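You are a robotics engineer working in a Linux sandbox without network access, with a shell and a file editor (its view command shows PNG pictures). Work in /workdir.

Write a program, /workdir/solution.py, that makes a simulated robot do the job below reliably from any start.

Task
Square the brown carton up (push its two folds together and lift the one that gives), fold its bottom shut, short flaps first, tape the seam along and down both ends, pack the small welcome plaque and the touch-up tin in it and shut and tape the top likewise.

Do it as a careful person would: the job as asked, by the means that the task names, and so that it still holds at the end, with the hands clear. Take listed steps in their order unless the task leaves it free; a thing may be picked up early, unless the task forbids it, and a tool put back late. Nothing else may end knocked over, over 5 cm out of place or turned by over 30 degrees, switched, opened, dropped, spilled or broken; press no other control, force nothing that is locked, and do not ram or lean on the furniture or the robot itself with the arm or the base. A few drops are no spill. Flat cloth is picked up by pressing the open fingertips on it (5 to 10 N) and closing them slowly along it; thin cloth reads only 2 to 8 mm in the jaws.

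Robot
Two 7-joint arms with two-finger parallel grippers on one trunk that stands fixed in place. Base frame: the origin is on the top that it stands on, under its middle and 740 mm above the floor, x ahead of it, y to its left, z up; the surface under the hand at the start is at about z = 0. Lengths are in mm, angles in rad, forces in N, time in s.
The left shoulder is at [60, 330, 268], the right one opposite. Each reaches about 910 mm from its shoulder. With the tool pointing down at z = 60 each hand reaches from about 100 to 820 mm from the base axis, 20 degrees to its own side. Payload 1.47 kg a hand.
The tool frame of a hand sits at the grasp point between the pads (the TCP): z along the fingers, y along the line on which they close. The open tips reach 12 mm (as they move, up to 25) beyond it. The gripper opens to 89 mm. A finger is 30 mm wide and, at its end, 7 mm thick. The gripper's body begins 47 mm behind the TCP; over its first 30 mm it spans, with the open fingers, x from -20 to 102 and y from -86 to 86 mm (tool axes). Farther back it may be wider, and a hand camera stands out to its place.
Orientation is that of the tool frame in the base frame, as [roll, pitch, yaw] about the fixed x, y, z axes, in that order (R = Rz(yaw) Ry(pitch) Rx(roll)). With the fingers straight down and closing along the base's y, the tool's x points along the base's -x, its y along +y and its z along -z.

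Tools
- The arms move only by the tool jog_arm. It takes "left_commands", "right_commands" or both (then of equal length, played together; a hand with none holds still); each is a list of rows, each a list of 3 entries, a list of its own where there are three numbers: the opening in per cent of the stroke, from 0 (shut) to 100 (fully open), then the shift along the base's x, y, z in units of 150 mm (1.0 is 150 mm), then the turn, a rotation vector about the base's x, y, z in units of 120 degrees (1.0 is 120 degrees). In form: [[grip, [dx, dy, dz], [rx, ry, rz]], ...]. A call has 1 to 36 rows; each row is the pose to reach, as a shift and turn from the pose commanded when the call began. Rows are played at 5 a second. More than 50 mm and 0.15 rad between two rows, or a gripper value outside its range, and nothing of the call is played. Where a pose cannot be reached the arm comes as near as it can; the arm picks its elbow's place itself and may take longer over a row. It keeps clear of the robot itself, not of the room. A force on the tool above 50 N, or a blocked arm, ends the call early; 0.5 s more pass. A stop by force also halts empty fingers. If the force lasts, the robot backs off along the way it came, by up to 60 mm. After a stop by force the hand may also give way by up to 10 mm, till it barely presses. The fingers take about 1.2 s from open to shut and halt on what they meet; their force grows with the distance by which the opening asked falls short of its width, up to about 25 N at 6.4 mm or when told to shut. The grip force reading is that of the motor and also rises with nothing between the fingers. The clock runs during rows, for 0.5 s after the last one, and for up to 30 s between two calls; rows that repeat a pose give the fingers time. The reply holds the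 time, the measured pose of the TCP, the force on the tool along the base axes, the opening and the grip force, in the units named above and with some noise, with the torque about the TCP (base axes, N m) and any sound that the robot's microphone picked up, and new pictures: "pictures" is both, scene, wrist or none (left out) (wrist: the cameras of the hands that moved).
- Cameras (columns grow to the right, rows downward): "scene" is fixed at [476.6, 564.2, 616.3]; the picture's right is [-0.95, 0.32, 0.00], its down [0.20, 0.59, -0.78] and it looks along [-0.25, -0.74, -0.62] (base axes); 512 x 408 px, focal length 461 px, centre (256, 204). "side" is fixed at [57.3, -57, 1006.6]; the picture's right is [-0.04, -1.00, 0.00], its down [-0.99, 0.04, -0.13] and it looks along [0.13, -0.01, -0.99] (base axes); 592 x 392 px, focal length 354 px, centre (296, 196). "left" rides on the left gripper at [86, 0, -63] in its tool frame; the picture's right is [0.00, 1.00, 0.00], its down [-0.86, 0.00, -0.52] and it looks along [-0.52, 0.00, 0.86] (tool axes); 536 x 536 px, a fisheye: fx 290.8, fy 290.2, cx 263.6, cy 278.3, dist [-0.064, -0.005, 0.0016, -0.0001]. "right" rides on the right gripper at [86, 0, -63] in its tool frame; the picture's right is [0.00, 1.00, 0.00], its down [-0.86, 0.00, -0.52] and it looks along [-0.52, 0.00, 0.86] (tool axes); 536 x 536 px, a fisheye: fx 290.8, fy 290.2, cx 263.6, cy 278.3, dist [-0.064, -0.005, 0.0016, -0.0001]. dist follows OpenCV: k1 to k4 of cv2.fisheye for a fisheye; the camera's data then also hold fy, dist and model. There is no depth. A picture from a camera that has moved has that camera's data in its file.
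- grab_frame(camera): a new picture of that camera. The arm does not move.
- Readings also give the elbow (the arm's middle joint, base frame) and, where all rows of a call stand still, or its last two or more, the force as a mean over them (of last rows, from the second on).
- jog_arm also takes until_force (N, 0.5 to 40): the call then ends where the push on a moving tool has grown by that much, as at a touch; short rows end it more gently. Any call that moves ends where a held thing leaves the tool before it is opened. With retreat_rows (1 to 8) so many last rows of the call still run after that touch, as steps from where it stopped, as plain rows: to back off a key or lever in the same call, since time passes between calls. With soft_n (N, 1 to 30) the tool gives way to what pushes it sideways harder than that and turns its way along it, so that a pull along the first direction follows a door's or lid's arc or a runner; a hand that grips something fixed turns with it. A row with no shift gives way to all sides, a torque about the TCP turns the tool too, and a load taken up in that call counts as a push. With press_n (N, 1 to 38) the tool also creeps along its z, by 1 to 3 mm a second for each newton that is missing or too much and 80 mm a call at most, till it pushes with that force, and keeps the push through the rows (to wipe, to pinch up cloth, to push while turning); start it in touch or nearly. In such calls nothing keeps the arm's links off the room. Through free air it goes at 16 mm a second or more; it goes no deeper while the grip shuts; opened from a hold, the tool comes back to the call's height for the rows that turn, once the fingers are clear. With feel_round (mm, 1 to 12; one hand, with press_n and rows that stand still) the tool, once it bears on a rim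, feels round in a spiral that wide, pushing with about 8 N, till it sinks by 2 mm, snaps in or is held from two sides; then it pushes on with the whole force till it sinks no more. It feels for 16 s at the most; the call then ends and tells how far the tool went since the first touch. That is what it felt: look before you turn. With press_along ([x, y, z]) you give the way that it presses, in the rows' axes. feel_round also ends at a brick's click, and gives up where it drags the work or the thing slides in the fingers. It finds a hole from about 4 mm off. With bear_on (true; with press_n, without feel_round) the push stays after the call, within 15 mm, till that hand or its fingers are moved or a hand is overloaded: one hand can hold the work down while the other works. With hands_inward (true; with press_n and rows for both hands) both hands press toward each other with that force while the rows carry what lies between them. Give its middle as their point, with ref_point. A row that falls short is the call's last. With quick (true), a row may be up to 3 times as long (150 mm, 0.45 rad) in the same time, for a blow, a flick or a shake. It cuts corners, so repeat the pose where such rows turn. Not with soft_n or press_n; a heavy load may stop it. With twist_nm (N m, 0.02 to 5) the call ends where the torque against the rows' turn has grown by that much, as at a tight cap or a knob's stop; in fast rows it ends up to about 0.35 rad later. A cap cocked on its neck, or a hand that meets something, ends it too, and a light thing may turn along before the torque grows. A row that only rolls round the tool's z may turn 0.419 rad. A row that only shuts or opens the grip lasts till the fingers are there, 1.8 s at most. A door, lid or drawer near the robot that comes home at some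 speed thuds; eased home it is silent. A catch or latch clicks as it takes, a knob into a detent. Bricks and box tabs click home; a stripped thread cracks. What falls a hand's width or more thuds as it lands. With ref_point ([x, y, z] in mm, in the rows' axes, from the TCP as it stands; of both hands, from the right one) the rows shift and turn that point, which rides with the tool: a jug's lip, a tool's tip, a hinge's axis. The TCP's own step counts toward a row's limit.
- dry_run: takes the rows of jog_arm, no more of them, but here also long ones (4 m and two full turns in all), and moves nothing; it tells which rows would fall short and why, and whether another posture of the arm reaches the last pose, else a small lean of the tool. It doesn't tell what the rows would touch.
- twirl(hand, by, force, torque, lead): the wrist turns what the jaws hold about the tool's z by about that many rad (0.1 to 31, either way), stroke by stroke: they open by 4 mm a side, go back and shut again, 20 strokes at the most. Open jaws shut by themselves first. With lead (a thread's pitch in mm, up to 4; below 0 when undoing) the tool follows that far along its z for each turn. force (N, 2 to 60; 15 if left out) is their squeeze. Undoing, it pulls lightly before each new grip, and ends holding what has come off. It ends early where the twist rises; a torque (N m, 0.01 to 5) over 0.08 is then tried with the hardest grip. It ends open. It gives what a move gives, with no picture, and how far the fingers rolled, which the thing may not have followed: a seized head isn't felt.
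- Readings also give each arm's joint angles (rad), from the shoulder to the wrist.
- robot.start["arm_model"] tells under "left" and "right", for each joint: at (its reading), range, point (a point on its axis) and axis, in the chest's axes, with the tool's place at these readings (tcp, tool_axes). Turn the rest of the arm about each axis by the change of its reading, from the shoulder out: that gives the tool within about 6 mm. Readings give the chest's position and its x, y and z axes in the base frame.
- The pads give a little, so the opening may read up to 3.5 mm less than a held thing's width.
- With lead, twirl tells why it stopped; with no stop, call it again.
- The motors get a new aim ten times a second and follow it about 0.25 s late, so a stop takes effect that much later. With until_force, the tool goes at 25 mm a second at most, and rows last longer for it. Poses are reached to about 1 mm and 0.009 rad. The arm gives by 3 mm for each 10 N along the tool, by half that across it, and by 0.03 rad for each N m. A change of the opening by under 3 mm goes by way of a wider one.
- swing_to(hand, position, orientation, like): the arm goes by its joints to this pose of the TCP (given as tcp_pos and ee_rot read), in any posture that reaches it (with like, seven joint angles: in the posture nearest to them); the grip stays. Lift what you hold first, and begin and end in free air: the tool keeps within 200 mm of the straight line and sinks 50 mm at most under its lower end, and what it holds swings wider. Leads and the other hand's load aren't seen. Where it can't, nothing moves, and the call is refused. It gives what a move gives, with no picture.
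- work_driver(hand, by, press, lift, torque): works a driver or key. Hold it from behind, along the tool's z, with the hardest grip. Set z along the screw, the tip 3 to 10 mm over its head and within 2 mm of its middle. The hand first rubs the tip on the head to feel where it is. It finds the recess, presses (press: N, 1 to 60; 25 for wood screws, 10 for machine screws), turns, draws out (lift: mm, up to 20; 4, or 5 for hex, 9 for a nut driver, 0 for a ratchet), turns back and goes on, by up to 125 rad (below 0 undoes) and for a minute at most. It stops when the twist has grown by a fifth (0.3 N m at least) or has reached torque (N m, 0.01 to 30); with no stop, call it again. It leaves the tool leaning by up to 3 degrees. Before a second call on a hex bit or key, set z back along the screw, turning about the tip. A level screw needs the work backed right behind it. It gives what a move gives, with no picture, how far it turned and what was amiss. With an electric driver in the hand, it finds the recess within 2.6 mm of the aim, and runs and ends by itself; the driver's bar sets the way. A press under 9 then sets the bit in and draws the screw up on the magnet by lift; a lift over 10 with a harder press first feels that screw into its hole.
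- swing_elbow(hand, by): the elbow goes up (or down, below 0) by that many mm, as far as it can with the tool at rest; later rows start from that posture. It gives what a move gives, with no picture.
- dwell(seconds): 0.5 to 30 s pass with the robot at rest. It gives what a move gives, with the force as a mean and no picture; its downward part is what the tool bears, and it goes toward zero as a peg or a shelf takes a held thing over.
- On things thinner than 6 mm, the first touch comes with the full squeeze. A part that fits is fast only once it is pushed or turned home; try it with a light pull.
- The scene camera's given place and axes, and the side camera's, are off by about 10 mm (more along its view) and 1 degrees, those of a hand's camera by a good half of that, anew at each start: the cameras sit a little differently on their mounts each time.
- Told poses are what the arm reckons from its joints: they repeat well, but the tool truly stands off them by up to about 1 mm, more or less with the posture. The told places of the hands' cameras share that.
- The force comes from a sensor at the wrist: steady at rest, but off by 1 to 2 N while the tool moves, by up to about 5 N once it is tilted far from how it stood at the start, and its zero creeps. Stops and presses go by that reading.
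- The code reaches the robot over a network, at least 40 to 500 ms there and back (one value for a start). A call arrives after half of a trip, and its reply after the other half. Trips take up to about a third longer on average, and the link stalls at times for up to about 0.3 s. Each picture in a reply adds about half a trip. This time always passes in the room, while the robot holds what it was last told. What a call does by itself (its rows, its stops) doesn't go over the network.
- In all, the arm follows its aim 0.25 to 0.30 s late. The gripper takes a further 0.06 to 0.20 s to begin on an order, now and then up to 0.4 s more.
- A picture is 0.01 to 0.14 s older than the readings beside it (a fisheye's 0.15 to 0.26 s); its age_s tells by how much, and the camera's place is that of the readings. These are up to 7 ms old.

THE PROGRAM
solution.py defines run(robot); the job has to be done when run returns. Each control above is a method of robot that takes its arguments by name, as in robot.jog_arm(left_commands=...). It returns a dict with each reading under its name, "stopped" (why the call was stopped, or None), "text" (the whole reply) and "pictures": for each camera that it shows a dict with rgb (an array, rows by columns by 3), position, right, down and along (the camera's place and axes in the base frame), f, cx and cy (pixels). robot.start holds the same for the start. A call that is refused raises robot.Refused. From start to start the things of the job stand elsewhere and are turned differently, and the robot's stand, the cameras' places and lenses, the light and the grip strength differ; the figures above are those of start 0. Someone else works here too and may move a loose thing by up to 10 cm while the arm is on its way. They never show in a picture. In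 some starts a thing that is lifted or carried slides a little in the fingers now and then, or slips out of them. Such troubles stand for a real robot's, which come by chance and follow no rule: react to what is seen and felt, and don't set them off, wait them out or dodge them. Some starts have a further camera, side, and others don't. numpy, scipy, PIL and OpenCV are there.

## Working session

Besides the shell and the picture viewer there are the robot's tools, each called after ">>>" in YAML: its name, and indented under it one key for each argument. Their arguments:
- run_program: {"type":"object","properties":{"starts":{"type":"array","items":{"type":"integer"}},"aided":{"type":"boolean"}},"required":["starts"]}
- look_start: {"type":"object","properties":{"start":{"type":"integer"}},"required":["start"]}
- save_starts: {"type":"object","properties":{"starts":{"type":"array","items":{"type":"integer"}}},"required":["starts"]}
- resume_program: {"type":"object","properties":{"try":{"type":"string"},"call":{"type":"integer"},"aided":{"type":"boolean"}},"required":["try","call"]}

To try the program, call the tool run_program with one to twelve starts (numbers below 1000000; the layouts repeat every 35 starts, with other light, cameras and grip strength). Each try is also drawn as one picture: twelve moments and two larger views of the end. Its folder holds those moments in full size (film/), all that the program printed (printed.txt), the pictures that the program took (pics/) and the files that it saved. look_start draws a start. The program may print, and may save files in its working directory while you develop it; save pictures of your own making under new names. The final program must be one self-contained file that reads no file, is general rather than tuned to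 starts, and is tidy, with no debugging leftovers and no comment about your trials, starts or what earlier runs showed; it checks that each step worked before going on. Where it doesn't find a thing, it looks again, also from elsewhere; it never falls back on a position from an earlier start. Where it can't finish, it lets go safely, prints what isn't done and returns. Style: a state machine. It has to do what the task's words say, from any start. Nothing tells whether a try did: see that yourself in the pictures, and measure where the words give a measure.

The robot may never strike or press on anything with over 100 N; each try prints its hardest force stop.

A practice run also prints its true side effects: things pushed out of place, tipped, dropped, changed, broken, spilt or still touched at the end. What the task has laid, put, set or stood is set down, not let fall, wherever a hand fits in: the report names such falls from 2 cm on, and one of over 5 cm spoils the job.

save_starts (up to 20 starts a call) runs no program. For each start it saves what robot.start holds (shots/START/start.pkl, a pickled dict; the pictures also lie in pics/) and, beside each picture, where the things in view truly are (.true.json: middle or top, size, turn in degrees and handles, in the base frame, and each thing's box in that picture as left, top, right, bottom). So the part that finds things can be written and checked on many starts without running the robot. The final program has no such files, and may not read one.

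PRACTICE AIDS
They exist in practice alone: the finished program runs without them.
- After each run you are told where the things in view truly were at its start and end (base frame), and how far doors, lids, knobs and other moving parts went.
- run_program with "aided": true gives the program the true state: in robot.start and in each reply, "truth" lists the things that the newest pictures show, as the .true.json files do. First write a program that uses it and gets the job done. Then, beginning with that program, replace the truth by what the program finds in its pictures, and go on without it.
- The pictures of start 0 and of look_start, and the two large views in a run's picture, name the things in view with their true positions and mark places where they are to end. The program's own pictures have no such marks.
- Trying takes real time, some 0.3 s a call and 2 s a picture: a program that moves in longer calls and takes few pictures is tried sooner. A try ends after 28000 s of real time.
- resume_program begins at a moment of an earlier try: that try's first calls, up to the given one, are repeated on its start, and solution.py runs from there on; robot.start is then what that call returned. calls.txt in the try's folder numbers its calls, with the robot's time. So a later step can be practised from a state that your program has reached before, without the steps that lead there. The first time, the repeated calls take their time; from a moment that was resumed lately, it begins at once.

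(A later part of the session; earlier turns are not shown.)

```bash
cd /workdir && cat src/30_rig.py src/58_things.py src/45_figures.py
```

```text
# ---------------------------------------------------------------- moving the robot

class Rig:
    """The robot's controls in terms of poses, with what has to be kept clear of."""

    def __init__(self, robot):
        self.robot, self.reply = robot, robot.start
        self.aim = {hand: self.pose(hand) for hand in HANDS}
        self.grip = {hand: min(100.0, self.width(hand) / 0.888) for hand in HANDS}
        self.load = {hand: np.zeros((0, 4)) for hand in HANDS}
        self.mounts = {hand: np.zeros(6) for hand in HANDS}
        self.blocks = {}
        self.sounds = []
        self.random = np.random.default_rng(1)

    def note(self, reply):
        self.reply = reply
        for told in reply["text"].splitlines():
            if told.startswith("heard:"):
                self.sounds += [sound.strip() for sound in told[6:].split(",")]

    def pose(self, hand):
        R = Rotation.from_euler("xyz", self.reply[hand + "_ee_rot"]).as_matrix()
        return Pose(self.reply[hand + "_tcp_pos"], R)

    def joints(self, hand):
        return vec(*self.reply[hand + "_joint angles"])

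    def width(self, hand):
        return self.reply[hand + "_gripper_width"]

    def force(self, hand):
        return vec(*self.reply.get(hand + "_mean force", self.reply[hand + "_force"]))

    def picture(self, camera):
        balls = [POSTS]
        for hand in HANDS:
            centres, radii, _ = arm_balls(hand, self.joints(hand), self.tool_balls(hand))
            balls.append(np.delete(np.column_stack([centres[0], radii]), [len(BALLS) - 2, len(BALLS) - 1], 0))
        return View(self.robot.grab_frame(camera=camera)["pictures"][camera], self.mounts[camera], np.vstack(balls))

    def look(self, *hands):
        self.rest()
        return [self.picture(hand) for hand in hands]

    def look_from(self, poses):
        self.travel_both({hand: [pose] for hand, pose in poses.items()})
        return self.look(*poses)

    def tool_balls(self, hand):
        jaws = JAW_BALLS * vec(1, 0.3 + 0.007 * self.grip[hand], 1, 1)
        return np.vstack([jaws, self.load[hand]])

    def space(self, hand, ignore=(), alone=False):
        other = OTHER[hand]
        centres, radii, _ = arm_balls(other, self.joints(other), self.tool_balls(other))
        blocks = [block for name, some in self.blocks.items() if name not in ignore for block in some]
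        return Space(hand, self.tool_balls(hand), None if alone else (centres, radii), blocks)

    def merely_let_go(self):
        """Whether the last call ended only because an empty hand left what it was touching."""
        return any(f"({hand} hand): the held thing left" in self.reply["text"] and not len(self.load[hand])
                   for hand in HANDS)

    def jog(self, paths, **options):
        """One call with a row for each pose; tells whether the hands got to the last."""
        starts = dict(self.aim)
        rows = {hand + "_commands": [[float(self.grip[hand]), ((pose.p - starts[hand].p) / 150).tolist(),
                                      (rotvec(pose.R @ starts[hand].R.T) / np.radians(120)).tolist()]
                                     for pose in path] for hand, path in paths.items()}
        self.note(self.robot.jog_arm(**rows, **options))
        self.aim.update({hand: path[-1] for hand, path in paths.items()})
        astray = [hand for hand in HANDS if self.reply["stopped"]
                  or np.any(np.array(self.aim[hand].gap(self.pose(hand))) > (16, 0.12))]
        for hand in astray:
            self.aim[hand] = now = self.pose(hand)
            if hand in paths and "on the row's line" in self.reply["text"]:
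                way = [pose for a, b in zip([starts[hand]] + paths[hand], paths[hand])
                       for pose in line(a, b, 0.3, 0.003)]
                self.aim[hand] = min(way, key=lambda pose: np.dot(pose.gap(now), (1, 20)))
        return not astray

    def play(self, paths, grips=None, **options):
        """Plays equally long lists of poses, one a hand; tells whether they ran to their end."""
        self.grip.update(grips or {})
        while all(paths.values()):
            lead = max(len(line(self.aim[hand], path[0], 45, 0.145)) for hand, path in paths.items())
            paths = {hand: [self.aim[hand].toward(path[0], k / lead) for k in range(1, lead)] + path
                     for hand, path in paths.items()}
            played = 36
            if not self.jog({hand: path[:played] for hand, path in paths.items()}, **options):
                if not self.merely_let_go():
                    return False
                row = re.search(r"in row (\d+)", self.reply["text"])
                played = int(row[1]) - 1 if row else min(36, *map(len, paths.values())) - 1
            paths = {hand: path[played:] for hand, path in paths.items()}
        return True

    def move(self, hand, *poses, step=35.0, grip=None, **options):
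        """One hand goes straight from pose to pose."""
        path = [self.aim[hand]]
        for pose in poses:
            path += line(path[-1], pose, step)
        return self.play({hand: path[1:]}, None if grip is None else {hand: grip}, **options)

    def move_both(self, poses, step=35.0, grips=None, **options):
        count = max(len(line(self.aim[hand], pose, step)) for hand, pose in poses.items())
        return self.play({hand: [self.aim[hand].toward(pose, k / count) for k in range(1, count + 1)]
                          for hand, pose in poses.items()}, grips, **options)

    def shift(self, hand, by, **options):
        return self.move(hand, self.aim[hand].shifted(by), **options)

    def set_grip(self, hand, opening):
        self.play({hand: [self.aim[hand]]}, {hand: opening})

    def set_grips(self, left, right):
        if (left, right) != (self.grip[LEFT], self.grip[RIGHT]):
            self.move_both(self.aim, grips={LEFT: left, RIGHT: right})

    def bear(self, hand, along, force, zero, farthest=14):
        """Edges on until the hand pushes with this force; tells whether it does."""
        gone = 0
        for _ in range(10):
            lack = force + (self.force(hand) - zero) @ along
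            if abs(lack) < 0.15 * force:
                return True
            step = np.clip(lack / 3, -5, 5)
            gone += step
            if gone > farthest:
                break
            self.shift(hand, step * along, step=2.5)
        return False

    def rest(self, seconds=0.5):
        self.note(self.robot.dwell(seconds=seconds))

    def swing(self, hand, q):
        """Goes straight in the joints to posture q; tells whether the arm took that posture.
        With the tool upturned or over the elbow, swing_to would choose another one: rows go there."""
        start = self.joints(hand)  # DEV
        pose, elbow = tool_pose(hand, q), link_frames(hand, q)[0][0, 3]
        if pose.R[2, 2] < 0.275 and pose.p[2] < elbow[2] - 20:
            with contextlib.suppress(self.robot.Refused):
                self.note(self.robot.swing_to(hand=hand, position=pose.p.tolist(), like=q.tolist(),
                                              orientation=Rotation.from_matrix(pose.R).as_euler("xyz").tolist()))
                self.aim[hand] = pose
                if self.reply["stopped"]:
                    self.aim = {either: self.pose(either) for either in HANDS}
                    need(self.merely_let_go(), f"the {hand} arm was stopped on its way")
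        if self.aim[hand] is not pose:
            log("ROWS", hand, start, q)  # DEV
            rest = [tool_pose(hand, posture) for posture in np.linspace(self.joints(hand), q, 7)[1:]]
            need(self.move(hand, *rest) or not self.reply["stopped"], f"the {hand} arm was stopped on its way")
        log("DEVIATES", hand, start, q, self.joints(hand)) if np.abs(self.joints(hand) - q).max() > 0.15 else 0  # DEV
        return np.abs(self.joints(hand) - q).max() < 0.3

    def reaches(self, hand, course, ignore):
        return bool(self.space(hand, ignore, alone=True).postures(course, self.joints(hand), 50))

    def travel(self, hand, *courses, ignore=(), alone=False, beside=None):
        """Goes by a free way to the first pose of one of the courses, in a posture that suits
        its later poses. Earlier courses are preferred. Gives the number of the one taken."""
        along, space, now = self.space(hand, ignore, alone), self.space(hand), self.joints(hand)
        if len(courses[0]) == 1 and np.all(np.array(self.aim[hand].gap(courses[0][0])) < (12, 0.05)):
            return 0
        for seeds in (40 + 60 // len(courses), 240):
            choices = []
            for number, course in enumerate(courses):
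                found = [(merit - 0.04 * number, number, q) for merit, q in along.postures(course, now, seeds, beside)]
                choices += [choice for choice in found if space.clearance(choice[2])[0] > -5][:3]
                if choices and max(choice[0] for choice in choices) > 3.4 - 0.06 * number:
                    break
            for _, number, q in sorted(choices, key=lambda choice: -choice[0])[:6]:
                way = space.way(self.joints(hand), q, self.random)
                if way and all(self.swing(hand, stop) for stop in way):
                    return number
        raise NoWay(f"the {hand} arm finds no way to {courses[0][0].p.round()}")

    def travel_both(self, courses, ignore=()):
        """Each hand goes to the first pose of its course; one that finds no way lets the other go first."""
        def go(hand):
            self.travel(hand, courses[hand], ignore=ignore, alone=True, beside=courses.get(OTHER[hand]))

        first, *second = courses
        try:
            go(first)
        except NoWay:
            second.append(first)
        for hand in second:
            go(hand)


# ---------------------------------------------------------------- picking and placing
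# A loose thing's frame: origin on the table under its middle (the gun: its handle), x along it.

WIDTH = {PLAQUE: 52, TIN: 51, GUN: 23, ON_HUB: 23, ON_NOSE: 51, ON_HANDLE: 51, ON_ROLLER: 51}
OUTLINE = {PLAQUE: [((-100, -26, 0), (100, 26, 19))], TIN: [((-26, -26, 0), (26, 26, 46))],
           GUN: [((-65, -13, 0), (75, 13, 46)), ((73, -29, 0), (185, 83, 60)), ((185, -48, 0), (250, 30, 58))],
           CARTON: [((-137, -290, 0), (137, 120, 14))]}
HULL = {PLAQUE: np.array([(x, 0, 10, 28) for x in (-80, -40, 40, 80)], float),
        TIN: np.array([(0, 0, 23, 33)], float),
        GUN: np.array([(-45, 0, 29, 18), (-10, 0, 29, 18), (55, 0, 29, 18), (195, -15, 29, 32), (232, -28, 29, 30)]
                      + [(129 + 31 * cosd(a), 27 + 31 * sind(a), 29, 34) for a in range(0, 360, 60)])}
OUTLINE.update({name: [bounds([stance.at(cuboid(*corners))]) for corners in OUTLINE[GUN]]
                for name, stance in STANCES.items()})
HULL.update({name: stance.balls(HULL[GUN]) for name, stance in STANCES.items()})
HOVER = 100 * Z


def from_above(height, yaw=0, offset=0, lean=0):
    """A grasp with the fingertips at this height."""
    R = turn(Z, yaw) @ turn(Y, lean) @ axes(-Z, X)
    return placed(R, (0, 0, 22), (offset, 0, height + 15 * abs(sind(lean))))


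def descent(target):
    """The way to a grasp: from above or, if the fingers do not close level, straight on."""
    return [target.shifted(HOVER) if abs(target.R[2, 1]) < 0.2 else target @ Pose(-HOVER), target]


def opening(name, spare):
    return (WIDTH[name] + spare) / 0.888


def holds(rig, hand, name):
    return abs(rig.width(hand) - WIDTH[name]) < 6


def grip_thing(rig, hand, name, target):
    """From above the thing, goes down and grips it."""
    start, _ = descent(target)
    down = rig.move(hand, start, start.toward(target, 0.35)) and rig.move(hand, target, until_force=9)
    if down:
        rig.set_grip(hand, 0)
        if holds(rig, hand, name):
            return
        rig.set_grip(hand, 100)
    rig.shift(hand, start.p - target.p, step=15)
    raise Trouble(f"the fingers do not get round the {name}")


def lift_thing(rig, hand, name, grasp):
    rig.blocks.pop(name, None)
    rig.load[hand] = grasp.inverse().balls(HULL[name])
    rig.shift(hand, HOVER, step=15)
    need(holds(rig, hand, name), f"the {name} has slipped out of the hand")


def lower(rig, hand, target, start):
    """Lowers the held thing until it is borne; gives how far above the target that was.
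    One that hangs askew in the fingers touches early, and is pressed level."""
    rig.move(hand, target.shifted(start * Z), step=20)
    for force in (4, 9):
        rig.move(hand, target.shifted(-4 * Z), step=4, until_force=force)
        early = rig.pose(hand).p[2] - target.p[2]
        if early < 7:
            break
    return early


def let_go(rig, hand, name, spare=20):
    rig.set_grip(hand, opening(name, spare))
    rig.load[hand] = np.zeros((0, 4))


def put_down(rig, hand, name, grasp, goals):
    """Sets the held thing on the table at the first goal that can be reached; gives that goal."""
    goal = goals[rig.travel(hand, *[descent(goal @ grasp) for goal in goals])]
    need(holds(rig, hand, name), f"the {name} has slipped out of the hand")
    lower(rig, hand, goal @ grasp, 70)
    need(holds(rig, hand, name), f"the {name} has slipped out of the hand")
    let_go(rig, hand, name)
    rig.move(hand, descent(rig.aim[hand])[0], step=20)
    return goal


# ---------------------------------------------------------------- how the things look
# Each colour is scaled so that the thing stands out from the table by about 1.

THINGS = CARTON, GUN, PLAQUE, TIN = "carton", "tape gun", "plaque", "tin"
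BROWN, RED, GREEN, DARK_GREEN = vec(2, 0, -2), vec(1.1, -1.6, 0.5), vec(-2.2, 3, -1.1), vec(-1.5, 2, -1)
ORANGE, GREY = vec(1, 1.5, -2.5), vec(1, 1, 1) / 3
REEL, ROLLER = vec(129.5, 26.3, 29), vec(235, -32, 29)      # their middles in the gun's frame
ROLLER_RADIUS = 12.5
# The other ways in which a fallen gun can rest: its pose over the spot under its reel.
ON_NOSE, ON_HANDLE, ON_ROLLER, ON_HUB = (f"tape gun on its {part}" for part in ("nose", "handle", "roller", "hub"))
STANCES = {name: placed(turn(Y, pitch) @ turn(X, roll), REEL, height * Z) for name, pitch, roll, height
           in ((ON_NOSE, 48, -90, 54), (ON_HANDLE, -20, -90, 54), (ON_ROLLER, 186, -90, 60), (ON_HUB, 0, 180, 25))}


def flat_parts():
    """The flat carton about the middle of the wall it lies on; the fold at y = -290 gives."""
    return [np.vstack([cuboid((-135, 117, 0), (135, 117, 7)), cuboid((-137, -288, 4.5), (137, -288, 12))])]


def plaque_parts():
    return [cuboid((-93, -25, 3), (93, 25, 19))]


def tin_parts():
    """The dab of paint on the lid."""
    return [disc(0, 0, 46, 9.2)]


def hub_parts():
    return [disc(*REEL[:2], 52.7, 36.6)]


def gun_parts():
    """The handle and the reel's hub."""
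    return [cuboid((-58, -9.5, 14), (65, 9, 42))] + hub_parts()


def fallen_parts(name):
    """The gun's handle, its reel and the tape from there round the roller, as far as its plate lets them show."""
    reel = np.vstack([disc(*REEL[:2], z, 53) for z in (5, 52)])
    tape = np.vstack([[(169, 61, z), *disc(*ROLLER[:2], z, ROLLER_RADIUS)[::3]] for z in (5, 52)])
    parts = [cuboid((-58, -9.5, 16), (54, 9, 44)), reel[reel[:, 1] > 37]] if name == ON_HUB else [gun_parts()[0], reel, tape]
    return [STANCES[name].at(part) for part in parts]


def tube_parts(angle):
    """The opened carton lying on its side, its end walls risen by this angle."""
    wall = cuboid((-135, -121, 0), (135, 121, 0))
    return [np.vstack([wall + (0, 85 * cosd(angle), 2), wall + (0, -85 * cosd(angle), 6 + 170 * sind(angle))])]


def box_figure(box, flaps):
    """The standing carton, which may be a little skew, with its upper flaps (left, right, far, near)
    folded by about these angles."""
    def parts(skew, *angles):
        built = [cuboid((-88.5, -123.5, 1), (88.5, 123.5, box.p[2] + 49))]
        for angle, hinge, half in zip(angles, ((0, 122, 46.5), (0, -122, 46.5), (87, 0, 50.5), (-87, 0, 50.5)),
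                                      (83, 83, 119, 119)):
            outward = unit(hinge * vec(1, 1, 0))
            along, normal = flap_axes(outward, angle)
            built.append(hinge + box.p[2] * Z + cuboid((0, -half, -1.5), (86, half, 1.5))
                         @ np.array([along, np.cross(Z, outward), normal]))
        return [part + np.outer(part[:, 0], sind(skew) * Y) for part in built]

    return Figure(BROWN, parts, box, (0, *flaps), (2, 4, 4, 4, 4))


LOOKS = {CARTON: (BROWN, flat_parts, range(-90, 90, 5)), GUN: (RED, gun_parts, range(0, 360, 8)),
         PLAQUE: (DARK_GREEN, plaque_parts, range(0, 180, 8)), TIN: (GREEN, tin_parts, [0]),
         **{name: (BROWN / 2, functools.partial(fallen_parts, name), range(0, 360, 10)) for name in STANCES}}


def shows(figure, least=12, match=0.65):
    return figure.seen >= least and figure.match > match


def recognise(name, pose, views):
    """The thing's figure fitted near this pose, or None."""
    figure = Figure(*LOOKS[name][:2], pose)
    fit([figure], views)
    return figure if shows(figure, 8 if name == TIN else 25, 0.57 if name in STANCES else 0.65) else None


def find(name, views, taken):
    """The thing's figure wherever it lies on the table outside the blocks, or None."""
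    colour, parts, yaws = LOOKS[name]
    for pose in search(Figure(GREEN if name == PLAQUE else colour, parts), views, yaws, taken):
        figure = recognise(name, pose, views)
        if figure and name == CARTON:
            turned = figure.pose @ Pose.flat(0, -170, 180)
            if slot_depth(turned, views) > slot_depth(figure.pose, views):
                figure = recognise(name, turned, views)
        if figure:
            return figure
    return None


def excess(colour, points, beside, views):
    """For each point, how much more of the colour it has than the places beside it; nan if unseen."""
    total = count = 0
    for view in views:
        trio = points + np.multiply.outer((0, 1, -1), beside)[:, None]
        seen, (here, *others) = view.sees(trio).all(0), view.tint(colour, view.pixels(trio))
        total, count = total + seen * (here - np.mean(others, 0)), count + seen
    return np.where(count, total / np.maximum(count, 1), np.nan)


def slot_depth(flat, views):
    """How dark the slots between the upper flaps are where this pose has them."""
    slots = vec(-120, -100, -80, -60, 60, 80, 100, 120)[:, None] * X
    return max(np.nansum(excess(-GREY, flat.at(slots + (0, y, 12)), 12 * flat.R[:, 1], views))
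               for y in range(-55, -44, 2))


def tape_share(box, views, ys, zs):
    """The share of these places round the carton's seam that is seen to bear tape."""
    places = box.at([(x, y, z) for x in (-9, 9) for y in ys for z in zs])
    tint = excess(ORANGE, places, 48 * box.R[:, 0], views)
    return (tint > 0.3).sum() / max(np.isfinite(tint).sum(), 1)
```

```bash
cd /workdir && cat src/64_tape.py; cat dev/t_drop.py; cat dev/mj.py
```

```text
# ---------------------------------------------------------------- taping

GUN_GRASP = Pose((36, 0, 31), axes((sind(48), 0, -cosd(48)), (1, 0, 1)))
LEG = 52                        # how far the tape goes down each end


class Taper:
    """Runs the gun in the right hand over a carton that the left hand holds.

    A spot is (y, z, facing, pitch, push): where the roller touches, which way the card faces there
    (0: the left end, 90: up, 180: the right end), how steeply the gun stands and how hard it
    presses. A push below zero is a gap of so many mm."""

    WAITING = (-130, LID, 90, 60, -95)

    def __init__(self, rig):
        """Begins when the fingers have shut on the gun, while it still lies on the table."""
        self.rig, self.grasp = rig, GUN_GRASP
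        self.felt = np.zeros(3)         # where the faces are felt, against where they were thought
        self.box = self.spot = self.zero = None
        self.hub = HeldFigure(RED, hub_parts, GUN_GRASP)
        self.bias = GUN_GRASP @ self.sighted_grasp().inverse()

    def sighted_grasp(self):
        view, = self.rig.look(RIGHT)
        view.balls, self.hub.tool = view.balls[:0], self.rig.pose(RIGHT)
        for values in self.hub.values + np.outer((0, 50), np.append(GUN_GRASP.R[0, ::2], 0)):
            self.hub.values = values
            fit([self.hub], [view], (24, 14, 8, 5, 3, 3, 2))
            seen(self.rig, "hub", self.hub, [view])  # DEV
            if shows(self.hub):
                return self.hub.pose.inverse() @ self.hub.tool
        raise Trouble("the gun is not seen in the hand")

    def has_slid(self):
        """Looks whether the gun has slid in the fingers, and allows for it."""
        grasp = self.bias @ self.sighted_grasp()
        log("SLID", (self.grasp @ grasp.inverse()).at(ROLLER) - ROLLER, grasp.gap(GUN_GRASP))  # DEV
        if norm((self.grasp @ grasp.inverse()).at(ROLLER) - ROLLER) < 3:
            return False
        self.grasp, self.rig.load[RIGHT] = grasp, grasp.inverse().balls(HULL[GUN])
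        need(np.all(np.array(grasp.gap(GUN_GRASP)) < (15, 0.25)), "the gun has slid far in the fingers")
        return True

    def approach(self, spots):
        """Brings the roller to the first of these spots."""
        for _ in range(3):
            self.rig.travel(RIGHT, [self.pose(spot) for spot in spots], ignore=[CARTON])
            if not self.has_slid():
                return

    def leave(self, spots):
        self.spot = None
        self.rig.move(RIGHT, *map(self.pose, spots), step=15)
        self.rig.shift(LEFT, 90 * Z, step=10)

    def back_off(self):
        """Takes the gun off the carton and back over its middle, however it now sits in the fingers."""
        if self.spot:
            self.rig.shift(RIGHT, 15 * Z + 25 * self.box.R @ self.normal(self.spot), step=10)
        with contextlib.suppress(Trouble):
            self.has_slid()
        if self.spot:
            y, _, facing, pitch, _ = self.spot
            self.leave([(y + 35 * cosd(facing), LID, 90, np.clip(pitch, 56, 80), -25), self.WAITING])

    @staticmethod
    def normal(spot):
        return Y * cosd(spot[2]) + Z * sind(spot[2])

    def pose(self, spot):
        """What the hand must aim at, given how wrist and pads yield under the push."""
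        (y, z, _, pitch, push), normal = spot, self.normal(spot)
        centre = vec(0, y, z) + self.felt + (ROLLER_RADIUS + max(0, -push)) * normal
        tool = placed(axes(X, Y * cosd(pitch) - Z * sind(pitch)), ROLLER, centre) @ self.grasp
        force = max(0, push) * normal
        sag = Rotation.from_rotvec(-0.05 * np.cross(centre - tool.p, force) / 1000).as_matrix()
        return self.box @ Pose(tool.p - 0.2 * force, sag @ tool.R)

    def settle(self):
        """Corrects the place of the face until the roller presses as it should."""
        normal, push = self.normal(self.spot), self.spot[4]
        outward = self.box.R @ normal
        lever = norm(np.cross(self.pose(self.spot).R @ self.grasp.inverse().at(ROLLER), outward))
        give = 0.25 + 0.05 * lever ** 2 / 1000
        for _ in range(9):
            need(holds(self.rig, RIGHT, GUN), "the gun has slipped out of the hand")
            excess = (self.rig.force(RIGHT) - self.zero) @ outward - push
            if -0.17 < excess / push < 0.33:
                return
            self.felt += np.clip(excess * give, -5, 5) * normal
            need(abs(self.felt @ normal) < 20, "the roller does not meet the carton")
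            self.rig.move(RIGHT, self.pose(self.spot), step=2)
        raise Trouble("the carton gives way under the roller")

    def set_down(self, spot):
        self.spot = spot
        self.has_slid()
        self.zero = self.rig.force(RIGHT)
        self.felt += 4 * self.normal(spot)
        self.rig.move(RIGHT, self.pose(spot), step=4)
        self.settle()

    def roll(self, *spots):
        way = []
        for start, end in zip((self.spot,) + spots, spots):
            count = int(norm(np.subtract(end, start) * (1, 1, 0.4, 2, 1.5)) / 6) + 2
            way += list(np.linspace(start, end, count)[1:])
        need(self.rig.play({RIGHT: [self.pose(spot) for spot in way]}), "the gun was stopped")
        self.spot = spots[-1]

    def hold(self, pose, force, spots):
        """The left hand presses on the carton, and the gun comes to the first of the spots."""
        if self.rig.aim[RIGHT].p[1] > 0:
            self.rig.travel(RIGHT, [self.pose(self.WAITING)])
        self.rig.travel(LEFT, [pose.shifted(90 * Z), pose], ignore=[CARTON])
        zero = self.rig.force(LEFT)
        self.rig.move(LEFT, pose.shifted(-2 * Z), until_force=force + 5)
        need(self.rig.bear(LEFT, -Z, force, zero) and abs(self.rig.pose(LEFT).p[2] - pose.p[2]) < 5,
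             "the flaps do not lie level under the hand")
        self.approach(spots)

    def tack(self, box):
        """Holds both long flaps down and joins them with a short length of tape."""
        rig, self.box = self.rig, box
        first, last = (-15, LID, 90, 52, 9), (-70, LID, 90, 52, 9)
        approach, retreat = [first[:4] + (-85,), first[:4] + (-14,)], [last[:4] + (-20,), self.WAITING]
        rig.set_grip(LEFT, 100)
        self.hold(self.box @ placed(turn(Z, -14) @ from_end(LEFT, 40, -1), (-15, 0, 12), (0, 88, LID)), 18,
                  approach + retreat)
        rig.move(RIGHT, self.pose(approach[1]), step=20)
        rig.sounds.clear()
        self.set_down(first)
        self.roll(last)
        self.settle()
        self.leave(retreat)
        need("rip" in rig.sounds, "no tape came off the gun")

    def strip(self, box):
        """One length of tape up the left end, along the seam and down the right end."""
        rig, self.box, foot = self.rig, box, LID - LEG
        approach = [(-40, LID, 90, 64, -50), (60, LID, 90, 75, -30), (150, LID, 90, 80, -20),
                    (124, 25, 0, 99, -22), (124, foot, 0, 99, -14)]
        stretches = [
            [(124, 47, 0, 99, 6.5), (124, 47, 42, 97, 6), (119, LID, 42, 96, 6), (119, LID, 90, 93, 6),
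             (104, LID, 90, 89, 8)],
            [(50, LID, 90, 76, 10)],
            [(-30, LID, 90, 62, 10)],
            [(-100, LID, 90, 52, 9)],
            [(-117, LID, 90, 50, 7), (-121, LID, 100, 49, -4), (-124, 50, 150, 45, -5), (-124, 42, 180, 42, -5),
             (-124, 42, 180, 42, 6.5)],
            [(-124, 15, 180, 42, 6.5)]]
        retreat = [(-124, foot, 180, 54, -25), (-124, foot, 180, 56, -60), (-124, LID + 30, 180, 70, -75)]
        rig.blocks[CARTON] = carton_block(self.box, 60)
        rig.set_grip(LEFT, 0)
        self.hold(self.box @ placed(turn(Z, 44) @ from_end(LEFT, 47), (15, 0, 24.2), (-66, 35, LID)), 28,
                  approach + [spots[-1] for spots in stretches] + retreat)
        rig.move(RIGHT, *map(self.pose, approach[1:]), step=15)
        self.set_down((124, foot, 0, 99, 6.5))
        self.roll((124, 15, 0, 99, 6.5))
        self.settle()
        rig.sounds.clear()
        for spots in stretches:
            self.roll(*spots)
            self.settle()
        whole = "rip" in rig.sounds and "snap" not in rig.sounds
        self.roll((-124, foot, 180, 42, 6.5), (-124, foot, 180, 54, 4))       # tipped, the blade cuts
        self.leave(retreat)
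        need(whole, "the tape parted early")


import sys; ARGS=sys.argv[1:]; sys.argv=['x']
__name__='x'
exec(open('/workdir/dev/mj.py').read())
LOUD='-v' in ARGS; _print=print; OUT=[]
def print(*a,**k):
    if LOUD: _print(*a)
    if a[0]!='  ' or re.search(r'arms -\d\d|UNREACHED',' '.join(map(str,a))): OUT.append(' '.join(map(str,a)))
def need(c,m):
    if not c: raise Trouble(m)
ALL={GUN:Pose(),**STANCES}
def rest(G):
    """stance and pose in which a gun let go in pose G comes to rest"""
    n=GUN if G.R[2,2]>.5 else max(STANCES,key=lambda n:STANCES[n].R[2]@G.R[2]); P=G@ALL[n].inverse()
    up=unit(P.R[:,2]); R=turn(Z,180)@turn(up+Z,180)@P.R; F=Pose((0,0,0),R); F=Pose.flat(0,0,F.yaw)
    return n,F.shifted((G.at(REEL)-(F@ALL[n]).at(REEL))*(1,1,0))
_grip,_let=grip_thing,let_go
def grip_thing(rig,hand,name,target): _grip(rig,hand,name,target); J.inhand=rig.aim[hand].inverse()@J.gun[1]@ALL[name]; J.steps.append(hand[0]+':'+name.split()[-1])
def let_go(rig,hand,name,*a): _let(rig,hand,name,*a); J.gun=rest(rig.aim[hand]@J.inhand)
class FJ(MJ):
    def spot(s,name,views):
        if name not in ALL or not s.gun: return MJ.spot(s,name,views)
        if name==s.gun[0]: s.note(*s.gun); return True
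_way=Space.way
def way(s,a,b,r):
    t=time.time(); w=_way(s,a,b,r)
    if w is None and '-k' in ARGS:
        pickle.dump((s.hand,s.extra,s.other,[(b_.to_local.p,b_.to_local.R,b_.half) for b_ in s.blocks],a,b),open(f'/tmp/ways/{K}_{len(glob.glob(f"/tmp/ways/{K}_*"))}.pkl','wb'))
        _print(K,s.hand,len(s.extra),a,b,tool_pose(s.hand,a).p.round(),tool_pose(s.hand,b).p.round(),s.gaps([a,b])[:,:2].round().tolist(),s.gaps([a,b])[:,2:].min(1).round(),poise(s.hand,[a,b]).round().tolist())
        if len(glob.glob(f"/tmp/ways/{K}_*"))>1: raise SystemError
    return w
Space.way=way
def case(k):
    global J
    rng=np.random.default_rng(k); turned=k%5==4
    J=j=FJ(16 if turned else 0); j.gun=None; j.steps=[]; j.survey(); j.rig.random=rng
    for n in (PLAQUE,TIN): j.note(n,Pose.flat(*PARKING[j.side][n][0]))
    j.expect_box(TAPING_PLACE.shifted(ON_FLAPS*Z)); j.rig.blocks[CARTON]=carton_block(j.box,55); j.gun_home=j.lying.pop(GUN); del j.rig.blocks[GUN]
    name=[GUN,ON_HUB,ON_NOSE,ON_HANDLE,ON_ROLLER][rng.choice(5,p=(.5,.17,.14,.15,.04))]; left=rng.random()<(.6 if turned else .3)
    while 1:
        at=(rng.uniform(110,320),rng.uniform(150,520 if turned else 360) if left else rng.uniform(-400 if turned else -600,-220),0)
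        P=Pose.flat(0,0,rng.uniform(0,360) if name!=GUN or rng.random()<.3 else rng.normal(-90,30) if left else rng.uniform(-10,120)); P=P.shifted((at-(P@ALL[name]).at(REEL))*(1,1,0))
        b=P.balls(HULL[name])
        if distance(name,P,sum(j.rig.blocks.values(),[]))>0 and min((post_distance(b[:,:3],60,y,200,55)-b[:,3]).min() for y in (330,-330))>0: break
    j.gun=name,P; j.ATTEMPTS=6; OUT.clear()
    def goal():
        if j.held: j.park(GUN)
        j.fetch(RIGHT,GUN,[GUN_GRASP]); j.taper.box=j.box; j.rig.travel(RIGHT,[j.taper.pose(Taper.WAITING)]); j.ok=True
    j.ok=False; j.waiting=goal; j.survey=j.right_gun; j.give_up=lambda:None
    t=time.time(); j.run()
    _print('ok  ' if j.ok else 'FAIL',k,'T'*turned,name.split()[-1],np.round(at[:2]),round(P.yaw),' '.join(j.steps),f'{time.time()-t:.0f}s',len(OUT)-j.ok,*list(dict.fromkeys(o.split('): ')[-1] for o in OUT[:len(OUT)-j.ok]))[:2],flush=True)
for K in eval(ARGS[0]):
    with contextlib.suppress(SystemError): case(K)
exec(open('/workdir/dev/mock.py').read())
import pickle
def seen(*a): pass
def need(c,m): pass
def holds(*a): return True
def tape_share(*a): return 1
def log(*a):
    global STATE
    if a[0]=='STATE': STATE=a[1]
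    if a[0] in('ROWS','DEVIATES') and '-r' in sys.argv: print(STATE,*a,tool_pose(a[1],a[3]).p.round())
Taper.settle=lambda s:setattr(s,'felt',np.zeros(3))
Taper.sighted_grasp=lambda s:GUN_GRASP
Rig.bear=lambda *a,**k:True
Rig.picture=lambda s,c:None
TR=pickle.load(open('/workdir/dev/truth.pkl','rb'))
def layout(s):
    T=TR[s]; o={}
    c=T.get('brown carton'); i=T.get('brown carton inside')
    o[CARTON]=Pose.flat(*c['centre'][:2],c['yaw']+90) if c else Pose.flat(*i['top'][:2],i['yaw']+90)@Pose((45,0,0))
    turned=cosd(o[CARTON].yaw)<0
    for n,k,d in ((PLAQUE,'small welcome plaque',(280,180,60)),(TIN,'touch-up tin',(110,170,0)),(GUN,'red tape gun',(265,470,190) if turned else (60,-570,0))):
        t=T.get(k); o[n]=Pose.flat(*(t['handles'][0] if 'handles' in t else t['centre'])[:2],t['yaw']) if t else Pose.flat(*d)
    for (n,k),v in pickle.load(open('/workdir/dev/seen.pkl','rb')).items():
        if n==s: o[k]=Pose.flat(*v)
    if s==16: o[GUN]=Pose.flat(234,544,186)
    if s==27: o[GUN]=Pose.flat(215,535,200)
    return o
class MJ(Job):
    def __init__(s,n,noise=0):
        st=pickle.load(open(f'/workdir/shots/{n%35}/start.pkl','rb')); s.rng=np.random.default_rng(n); s.noise=noise
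        m=Mock(st['left_joint angles'],st['right_joint angles']); Job.__init__(s,m); m.rig=s.rig; s.true=layout(n%35); s.ATTEMPTS=1; s.rig.random=s.rng
    def jit(s): return Pose.flat(*s.rng.uniform(-1,1,3)*(1,1,.3)*s.noise)
    def spot(s,name,views):
        P=(s.lying.get(name) or s.true[name])@(s.jit() if name==CARTON else Pose()); s.note(name,P); return Figure(BROWN,flat_parts,P)
    def still_there(s,*a): return True
    def locate_carton(s,figure_at,shapes):
        for views in s.looks(): break
        f=figure_at(s.box@s.jit(),shapes[0])
        if len(f.values)==4: f.values[1]-=25*s.side; f.values[3]=90-18*s.side
        s.box=f.pose.shifted(s.box.p[2]*Z); s.rig.blocks[CARTON]=[Block(*bounds(f.build(*f.values[3:])),f.pose)]; return f.values[3:],views
def search(*a): return []
def fit(*a,**k): pass
if os.path.exists('/workdir/dev/mj2.py') if (os:=__import__('os')) else 0: exec(open('/workdir/dev/mj2.py').read())
if __name__=='__main__':
    LOUD='-v' in sys.argv
    if '-w' not in sys.argv:
        _print=print
        def print(*a,**k):
            if a[0]!='  ' and not str(a[0]).startswith(('Not done','The carton is')): _print(*a,**k)
    for n in [int(a) for a in sys.argv[2:] if a[0]!='-']:
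        t=time.time(); j=MJ(n,float(sys.argv[1])); j.run(); print('start',n,'ended in',STATE,j.end,'calls',j.rig.robot.n,'swings',j.rig.robot.sw,'carried',j.rig.robot.hi if '-r' in sys.argv else max(j.rig.robot.hi+[0]),'cpu %.0f'%(time.time()-t),flush=True)
```

```bash
cd /workdir && cat dev/mock.py | head -70; cat dev/slips.py; cat dev/x_right.py; cat dev/b.sh; cat src/10_geometry.py | sed -n 1,124p
```

```text
exec(open('/workdir/dev/off.py').read())
def log(*a): print(*a)
class Mock:
    """kinematic stand-in for the robot: reports reach, joint room and arm-arm / room clearance"""
    class Refused(Exception): pass
    def __init__(s,qL=(0.222,0.339,0.459,1.562,-0.154,1.281,-2.44),qR=(1.23,-0.92,-0.674,2.244,-0.522,1.679,-2.424),quiet=True):
        s.q={'left':vec(*qL),'right':vec(*qR)}; s.w={h:88.8 for h in HANDS}; s.t=0; s.n=0; s.rig=None; s.quiet=quiet; s.start=s.reply()
    def reply(s):
        r={'stopped':None,'text':'','clock':s.t,'pictures':{}}
        for h in HANDS:
            P=tool_pose(h,s.q[h]); r.update({h+'_tcp_pos':P.p,h+'_ee_rot':Rotation.from_matrix(P.R).as_euler('xyz'),h+'_joint angles':s.q[h],h+'_gripper_width':s.w[h],h+'_force':(0,0,0)})
        return r
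    def jog_arm(s,**kw):
        s.n+=1; hs=[h for h in HANDS if h+'_commands' in kw]; P0={h:tool_pose(h,s.q[h]) for h in hs}; worst={h:[9,999,999,True] for h in hs}
        for k in range(len(kw[hs[0]+'_commands'])):
            s.t+=.2
            for h in hs:
                g,d,r=kw[h+'_commands'][k]; s.w[h]=g*.888
                q,ok=reach(h,Pose(P0[h].p+150*vec(*d),Rotation.from_rotvec(np.radians(120)*vec(*r)).as_matrix()@P0[h].R),s.q[h],12); s.q[h]=q[0]; worst[h][3]&=ok[0]
            for h in hs:
                w=worst[h]; w[0]=min(w[0],joint_room(s.q[h])); sp=s.rig.space(h,['carton','box','low',PLAQUE,TIN,GUN],True); w[1]=min(w[1],sp.clearance(s.q[h])[0])
                c,r,_=arm_balls(h,s.q[h],s.rig.tool_balls(h)); w[2]=min(w[2],ball_gaps(c,r,*arm_balls(OTHER[h],s.q[OTHER[h]],s.rig.tool_balls(OTHER[h]))[:2])[0])
        s.t+=1
        for h,w in worst.items():
            if not s.quiet or w[0]<.15 or w[1]<10 or w[2]<15 or not w[3]:
                import traceback; fr=[f for f in traceback.extract_stack() if f.name not in('play','move','move_both','shift','jog_arm','set_grip','<module>')]
                print('  ',s.n,'/'.join(f'{f.name}:{f.lineno}' for f in fr[-2:]),h,tool_pose(h,s.q[h]).p.round(),'room %.2f clear %.0f arms %.0f'%tuple(w[:3]),'' if w[3] else 'UNREACHED')
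        return s.reply()
    def swing_to(s,hand,like,**kw): s.n+=1; s.t+=2.5; s.q[hand]=vec(*like); s.sw=getattr(s,'sw',0)+1; s.hi=getattr(s,'hi',[])+[round(kw['position'][2])]*(len(s.rig.load[hand])>0); return s.reply()
    def dwell(s,seconds): s.t+=seconds; return s.reply()
def mock_rig(**kw):
    m=Mock(**kw); rig=Rig(m); m.rig=rig; rig.blocks=room(); rig.picture=lambda c:None; return rig
_post=Space.postures
def _p(s,poses,now,seeds=40,beside=None):
    s.report=None; r=_post(s,poses,now,seeds,beside)
    if not r and LOUD:
        print("   no posture",s.hand,s.report and [tuple(map(float,r)) for r in s.report])
        for k,p in enumerate(poses):
            s.report=None; _post(s,[p],now,60); a=s.report; o=s.other; s.other=None; s.report=None; _post(s,[p],now,60); print('     ',k,p.p.round(),a and tuple(map(float,a[0][:2])),'alone',s.report and tuple(map(float,s.report[0][:2]))); s.other=o
    return r
Space.postures=_p; LOUD=True
import re,glob,sys
for d in sorted(glob.glob('runs/%s_*'%sys.argv[1])):
    w={'L':89,'R':89}; t0={}; n=0; prev={}
    for l in open(d+'/log.txt'):
        m=re.match(r'(\d+) (\w+) ([\d.]+) ',l)
        if not m: continue
        for h,p,ww in re.findall(r'([LR])(\[[-\d,]+\]) F\[[^\]]*\] w(\d+)',l):
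            ww=int(ww); held=lambda x: x in(21,22,23,50,51,52)
            if held(ww) and not held(w[h]): t0[h]=float(m[3]); n+=1
            if ww<3 and held(w[h]): print(d[14:],m[1],m[2],h,'w',w[h],'grasp no',n,'after %.0f s'%(float(m[3])-t0[h]),prev[h],p,re.findall(r'heard: [a-z, ]+',l))
            w[h]=ww; prev[h]=p
def run(robot):
    """from a moment with the bottom taped or tacked; drops the gun over and over and rights it"""
    import traceback
    try:
        job=Job(Spy(robot)); rig=job.rig; job.side=1; rig.blocks=surroundings(1); job.expect_box(TAPING_PLACE.shifted(ON_FLAPS*Z))
        for h in HANDS: rig.mounts[h][:]=MOUNTS[h]
        rnd=np.random.default_rng(SEED)
        def drop():
            if len(job.entered)>30 or rig.robot.n>700: return None
            job.end=str(len(job.entered))
            job.fetch(RIGHT,GUN,[GUN_GRASP]); t=job.taper; t.box=Pose.flat(rnd.uniform(190,250),-35-rnd.uniform(130,230),rnd.uniform(-15,10),rnd.choice([137,52]))
            a=rig.aim[RIGHT].shifted(100*Z); b=t.pose((-15,LID,90,52,-40)); s=rnd.uniform(.5,1)
            rig.travel(RIGHT,[a.toward(b,s)],[a.toward(b,s).shifted(-80*Y)]); print('drop',rig.robot.n,round(s,2),rig.aim[RIGHT].p.round()); rig.set_grip(RIGHT,100)
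            raise Trouble('dropped')
        def first():
            job.retry=drop; job.locate_box(SHUT); raise Trouble('lost')
        job.survey=first; job.run()
    except Exception: print(traceback.format_exc()[-900:]); log(traceback.format_exc())
TRUE.update({n:'red tape gun' for n in STANCES})
#!/bin/bash
cd /workdir; cat src/[1-8]*.py dev/dbg.py "$@" > solution.py; python3 -m py_compile solution.py; date
import contextlib
import functools
import itertools
import re

import cv2
import numpy as np
from scipy import ndimage, optimize
from scipy.spatial.transform import Rotation

X, Y, Z = np.eye(3)
HANDS = LEFT, RIGHT = "left", "right"
SIDE = {LEFT: 1, RIGHT: -1}
OTHER = {LEFT: RIGHT, RIGHT: LEFT}


class Trouble(Exception):
    """A step did not work."""


class NoWay(Trouble):
    """An arm cannot get somewhere."""


def need(condition, complaint):
    if not condition:
        raise Trouble(complaint)


# ---------------------------------------------------------------- geometry

def vec(*values):
    return np.array(values, float)


def norm(v):
    return np.linalg.norm(v, axis=-1)


def unit(v):
    v = np.asarray(v, float)
    return v / norm(v)[..., None]


def sind(degrees):
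    return np.sin(np.radians(degrees))


def cosd(degrees):
    return np.cos(np.radians(degrees))


def wrap(degrees, period=360):
    return (degrees + period / 2) % period - period / 2


def turn(axis, degrees):
    return Rotation.from_rotvec(unit(axis) * np.radians(degrees)).as_matrix()


def rotvec(matrix):
    return Rotation.from_matrix(matrix).as_rotvec()


def axes(z, x):
    """The orientation with this z whose x lies as near to the given x as it can."""
    z = unit(z)
    x = unit(np.asarray(x, float) - z * np.dot(x, z))
    return np.column_stack([x, np.cross(z, x), z])


class Pose:
    """A rigid placement; `a @ b` chains placements, `a.at(points)` maps points."""

    def __init__(self, p=(0, 0, 0), R=np.eye(3)):
        self.p, self.R = np.array(p, float), np.array(R, float)

    @staticmethod
    def flat(x, y, yaw=0.0, z=0.0):
        return Pose((x, y, z), turn(Z, yaw))

    @property
    def yaw(self):
        return np.degrees(np.arctan2(self.R[1, 0], self.R[0, 0]))

    def __matmul__(self, other):
        return Pose(self.at(other.p), self.R @ other.R)

    def at(self, points):
        return np.asarray(points, float) @ self.R.T + self.p

    def balls(self, balls):
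        """Maps rows of (x, y, z, radius)."""
        return np.column_stack([self.at(balls[:, :3]), balls[:, 3]])

    def inverse(self):
        return Pose(-self.R.T @ self.p, self.R.T)

    def shifted(self, by):
        return Pose(self.p + by, self.R)

    def turned(self, R, about):
        return Pose(about + R @ (self.p - about), R @ self.R)

    def gap(self, other):
        return norm(other.p - self.p), norm(rotvec(other.R @ self.R.T))

    def toward(self, other, share):
        part = Rotation.from_rotvec(share * rotvec(other.R @ self.R.T)).as_matrix()
        return Pose(self.p + share * (other.p - self.p), part @ self.R)


def line(start, end, step=35.0, step_turn=0.13):
    """Poses after `start` up to `end`, no farther apart than the steps."""
    way, angle = start.gap(end)
    count = int(max(1, np.ceil(way / step), np.ceil(angle / step_turn)))
    return [start.toward(end, k / count) for k in range(1, count + 1)]


def placed(R, local, where):
    """The pose of orientation R that brings its own point `local` to `where`."""
    return Pose(np.asarray(where, float) - R @ np.asarray(local, float), R)
```

```bash
cd /workdir && sed -n 1,60p src/60_square.py; for d in runs/06[5-8]_* runs/072_*; do if [ -s $d/printed.txt ]; then n=$(grep -vc "packed and taped" $d/printed.txt); [ $n -gt 0 ] && echo "$d: $(grep -v 'packed and taped' $d/printed.txt | cut -c1-70 | uniq | head -4 | tr '\n' '|')"; fi; done
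```

```text
# ---------------------------------------------------------------- squaring the flat carton
# Written for a carton whose right fold gives; where the left one does, the hands swap roles.

def facing(flat):
    return 1 if cosd(flat.yaw) > 0 else -1


def squaring_place(flat):
    return Pose.flat(212, 22 * facing(flat), 90 - 90 * facing(flat))


def at_folds(flat, stop, lifter):
    """The poses of both hands, from those of the hand at the firm fold and the one that lifts."""
    if facing(flat) > 0:
        return {LEFT: flat @ stop, RIGHT: flat @ lifter}
    mirror = np.diag([-1, 1, 1])
    return {hand: flat @ Pose(mirror @ pose.p, mirror @ pose.R @ np.diag([1, -1, 1]))
            for hand, pose in ((RIGHT, stop), (LEFT, lifter))}


def paths(pairs):
    return {hand: [pair[hand] for pair in pairs] for hand in HANDS}


def drag_flat(rig, flat, goal, check):
    """Slides the flat carton under the fingertips of both hands."""
    def hands(pose, lift=0):
        ahead = turn(Z, -facing(flat) * wrap(pose.yaw, 180))
        return at_folds(pose, on_tips(ahead @ turn(Y, 10) @ from_end(LEFT, 18), (35, 100, 1 + lift)),
                        on_tips(ahead @ turn(Y, 27) @ from_end(RIGHT, 16), (42, -65, 5.5 + lift)))

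    goal = flat.toward(goal, 1 + 3.5 / max(flat.gap(goal) * vec(1, 80)))       # the card lags behind the fingers
    rig.set_grips(0, 0)
    rig.travel_both(paths([hands(flat, 80), hands(flat), hands(goal)]), [CARTON])
    check()
    need(rig.move_both(hands(flat, 18)) and rig.move_both(hands(flat), step=5)
         and rig.play(paths([hands(pose) for pose in line(flat, goal, 8, 0.04)])), "the flat carton is stuck")
    rig.move_both(hands(goal, 80))


def square_up(rig, flat, bias, check):
    """Pushes the folds together, lifts the one that gives and bends the creases past square.
    The lifting finger meets its fold `bias` higher than usual."""
    edge = vec(13, 44.4, 12)

    def stop(lean, height, y=120):
        pose = placed(turn(Y, 16) @ from_end(LEFT, lean), (-15, 0, 24.2), (26, y, 0))
        return pose.shifted((height - pose.at(SHUT_TIPS)[:, 2].min()) * Z)

    def lifter(y, z):
        return placed(turn(X, 20) @ turn(Y, 14) @ axes(-Z, X), edge, (30, y, z))

    def rising(angle):
        diagonal = vec(0, -240 - 170 * cosd(angle), 170 * sind(angle))
        diagonal -= unit(diagonal) * np.interp(angle, (2, 2.5, 12, 20, 30, 45, 90), (0, 15, 14, 8, 4, 1, -3))
        _, y, z = turn(X, -np.interp(angle, (2, 12, 70, 104), (0, 2, 2, -0.5))) @ diagonal
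        return at_folds(flat, stop(4 + 0.52 * max(0, angle - 40), stop_level), lifter(121 + y, lifter_level + z))

    def leaning(angle, lift=0):
        return lifter(-122 - 170 * cosd(angle), 170 * sind(angle) + np.interp(angle, (100, 140), (5, 8)) + lift)
runs/065_start1085: clear_bench (bottom): the plaque has slipped out of the hand|
runs/065_start1087: clear_bench (bottom): the fingers do not get round the tin|
runs/065_start1089: pack_plaque (top): the plaque has slipped out of the hand|
runs/065_start1090: return_gun (top): the tape gun has slipped out of the hand|
runs/065_start1091: return_gun (top): the tape gun has slipped out of the hand|
runs/065_start1093: tack (bottom): the right arm was stopped on its way|
runs/065_start1095: clear_bench (bottom): the fingers do not get round the tin|
runs/068_start1097: tape (bottom): the flaps do not lie level under the hand|
runs/068_start1100: tape (top): the roller does not meet the carton|tape_again (top): the right arm finds no way to [  96. -560.  131.]|Not done: tape the top|
runs/068_start1105: clear_bench (bottom): the plaque has slipped out of the hand|tape (bottom): the gun has slid far in the fingers|
runs/068_start1106: tack (bottom): the tape gun has slipped out of the hand|
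runs/068_start1107: pack_tin (top): the tin has slipped out of the hand|tack (top): the right arm was stopped on its way|
runs/072_start1132: clear_bench (bottom): the fingers do not get round the tin|clear_bench (bottom): the left arm finds no way to [ 87. 146. 144.]|
runs/072_start1136: tape (bottom): the gun is not seen in the hand|tape (bottom): the left hand cannot move the tape gun|Not done: tape the bottom, pack the plaque, pack the tin, fold the top|
runs/072_start1138: tack (bottom): the right arm was stopped on its way|right_gun (bottom): the right arm finds no way to [ 347. -497.  146.]|Not done: tape the bottom, pack the plaque, pack the tin, fold the top|
runs/072_start1141: pack_plaque (top): the fingers do not get round the plaque|
```

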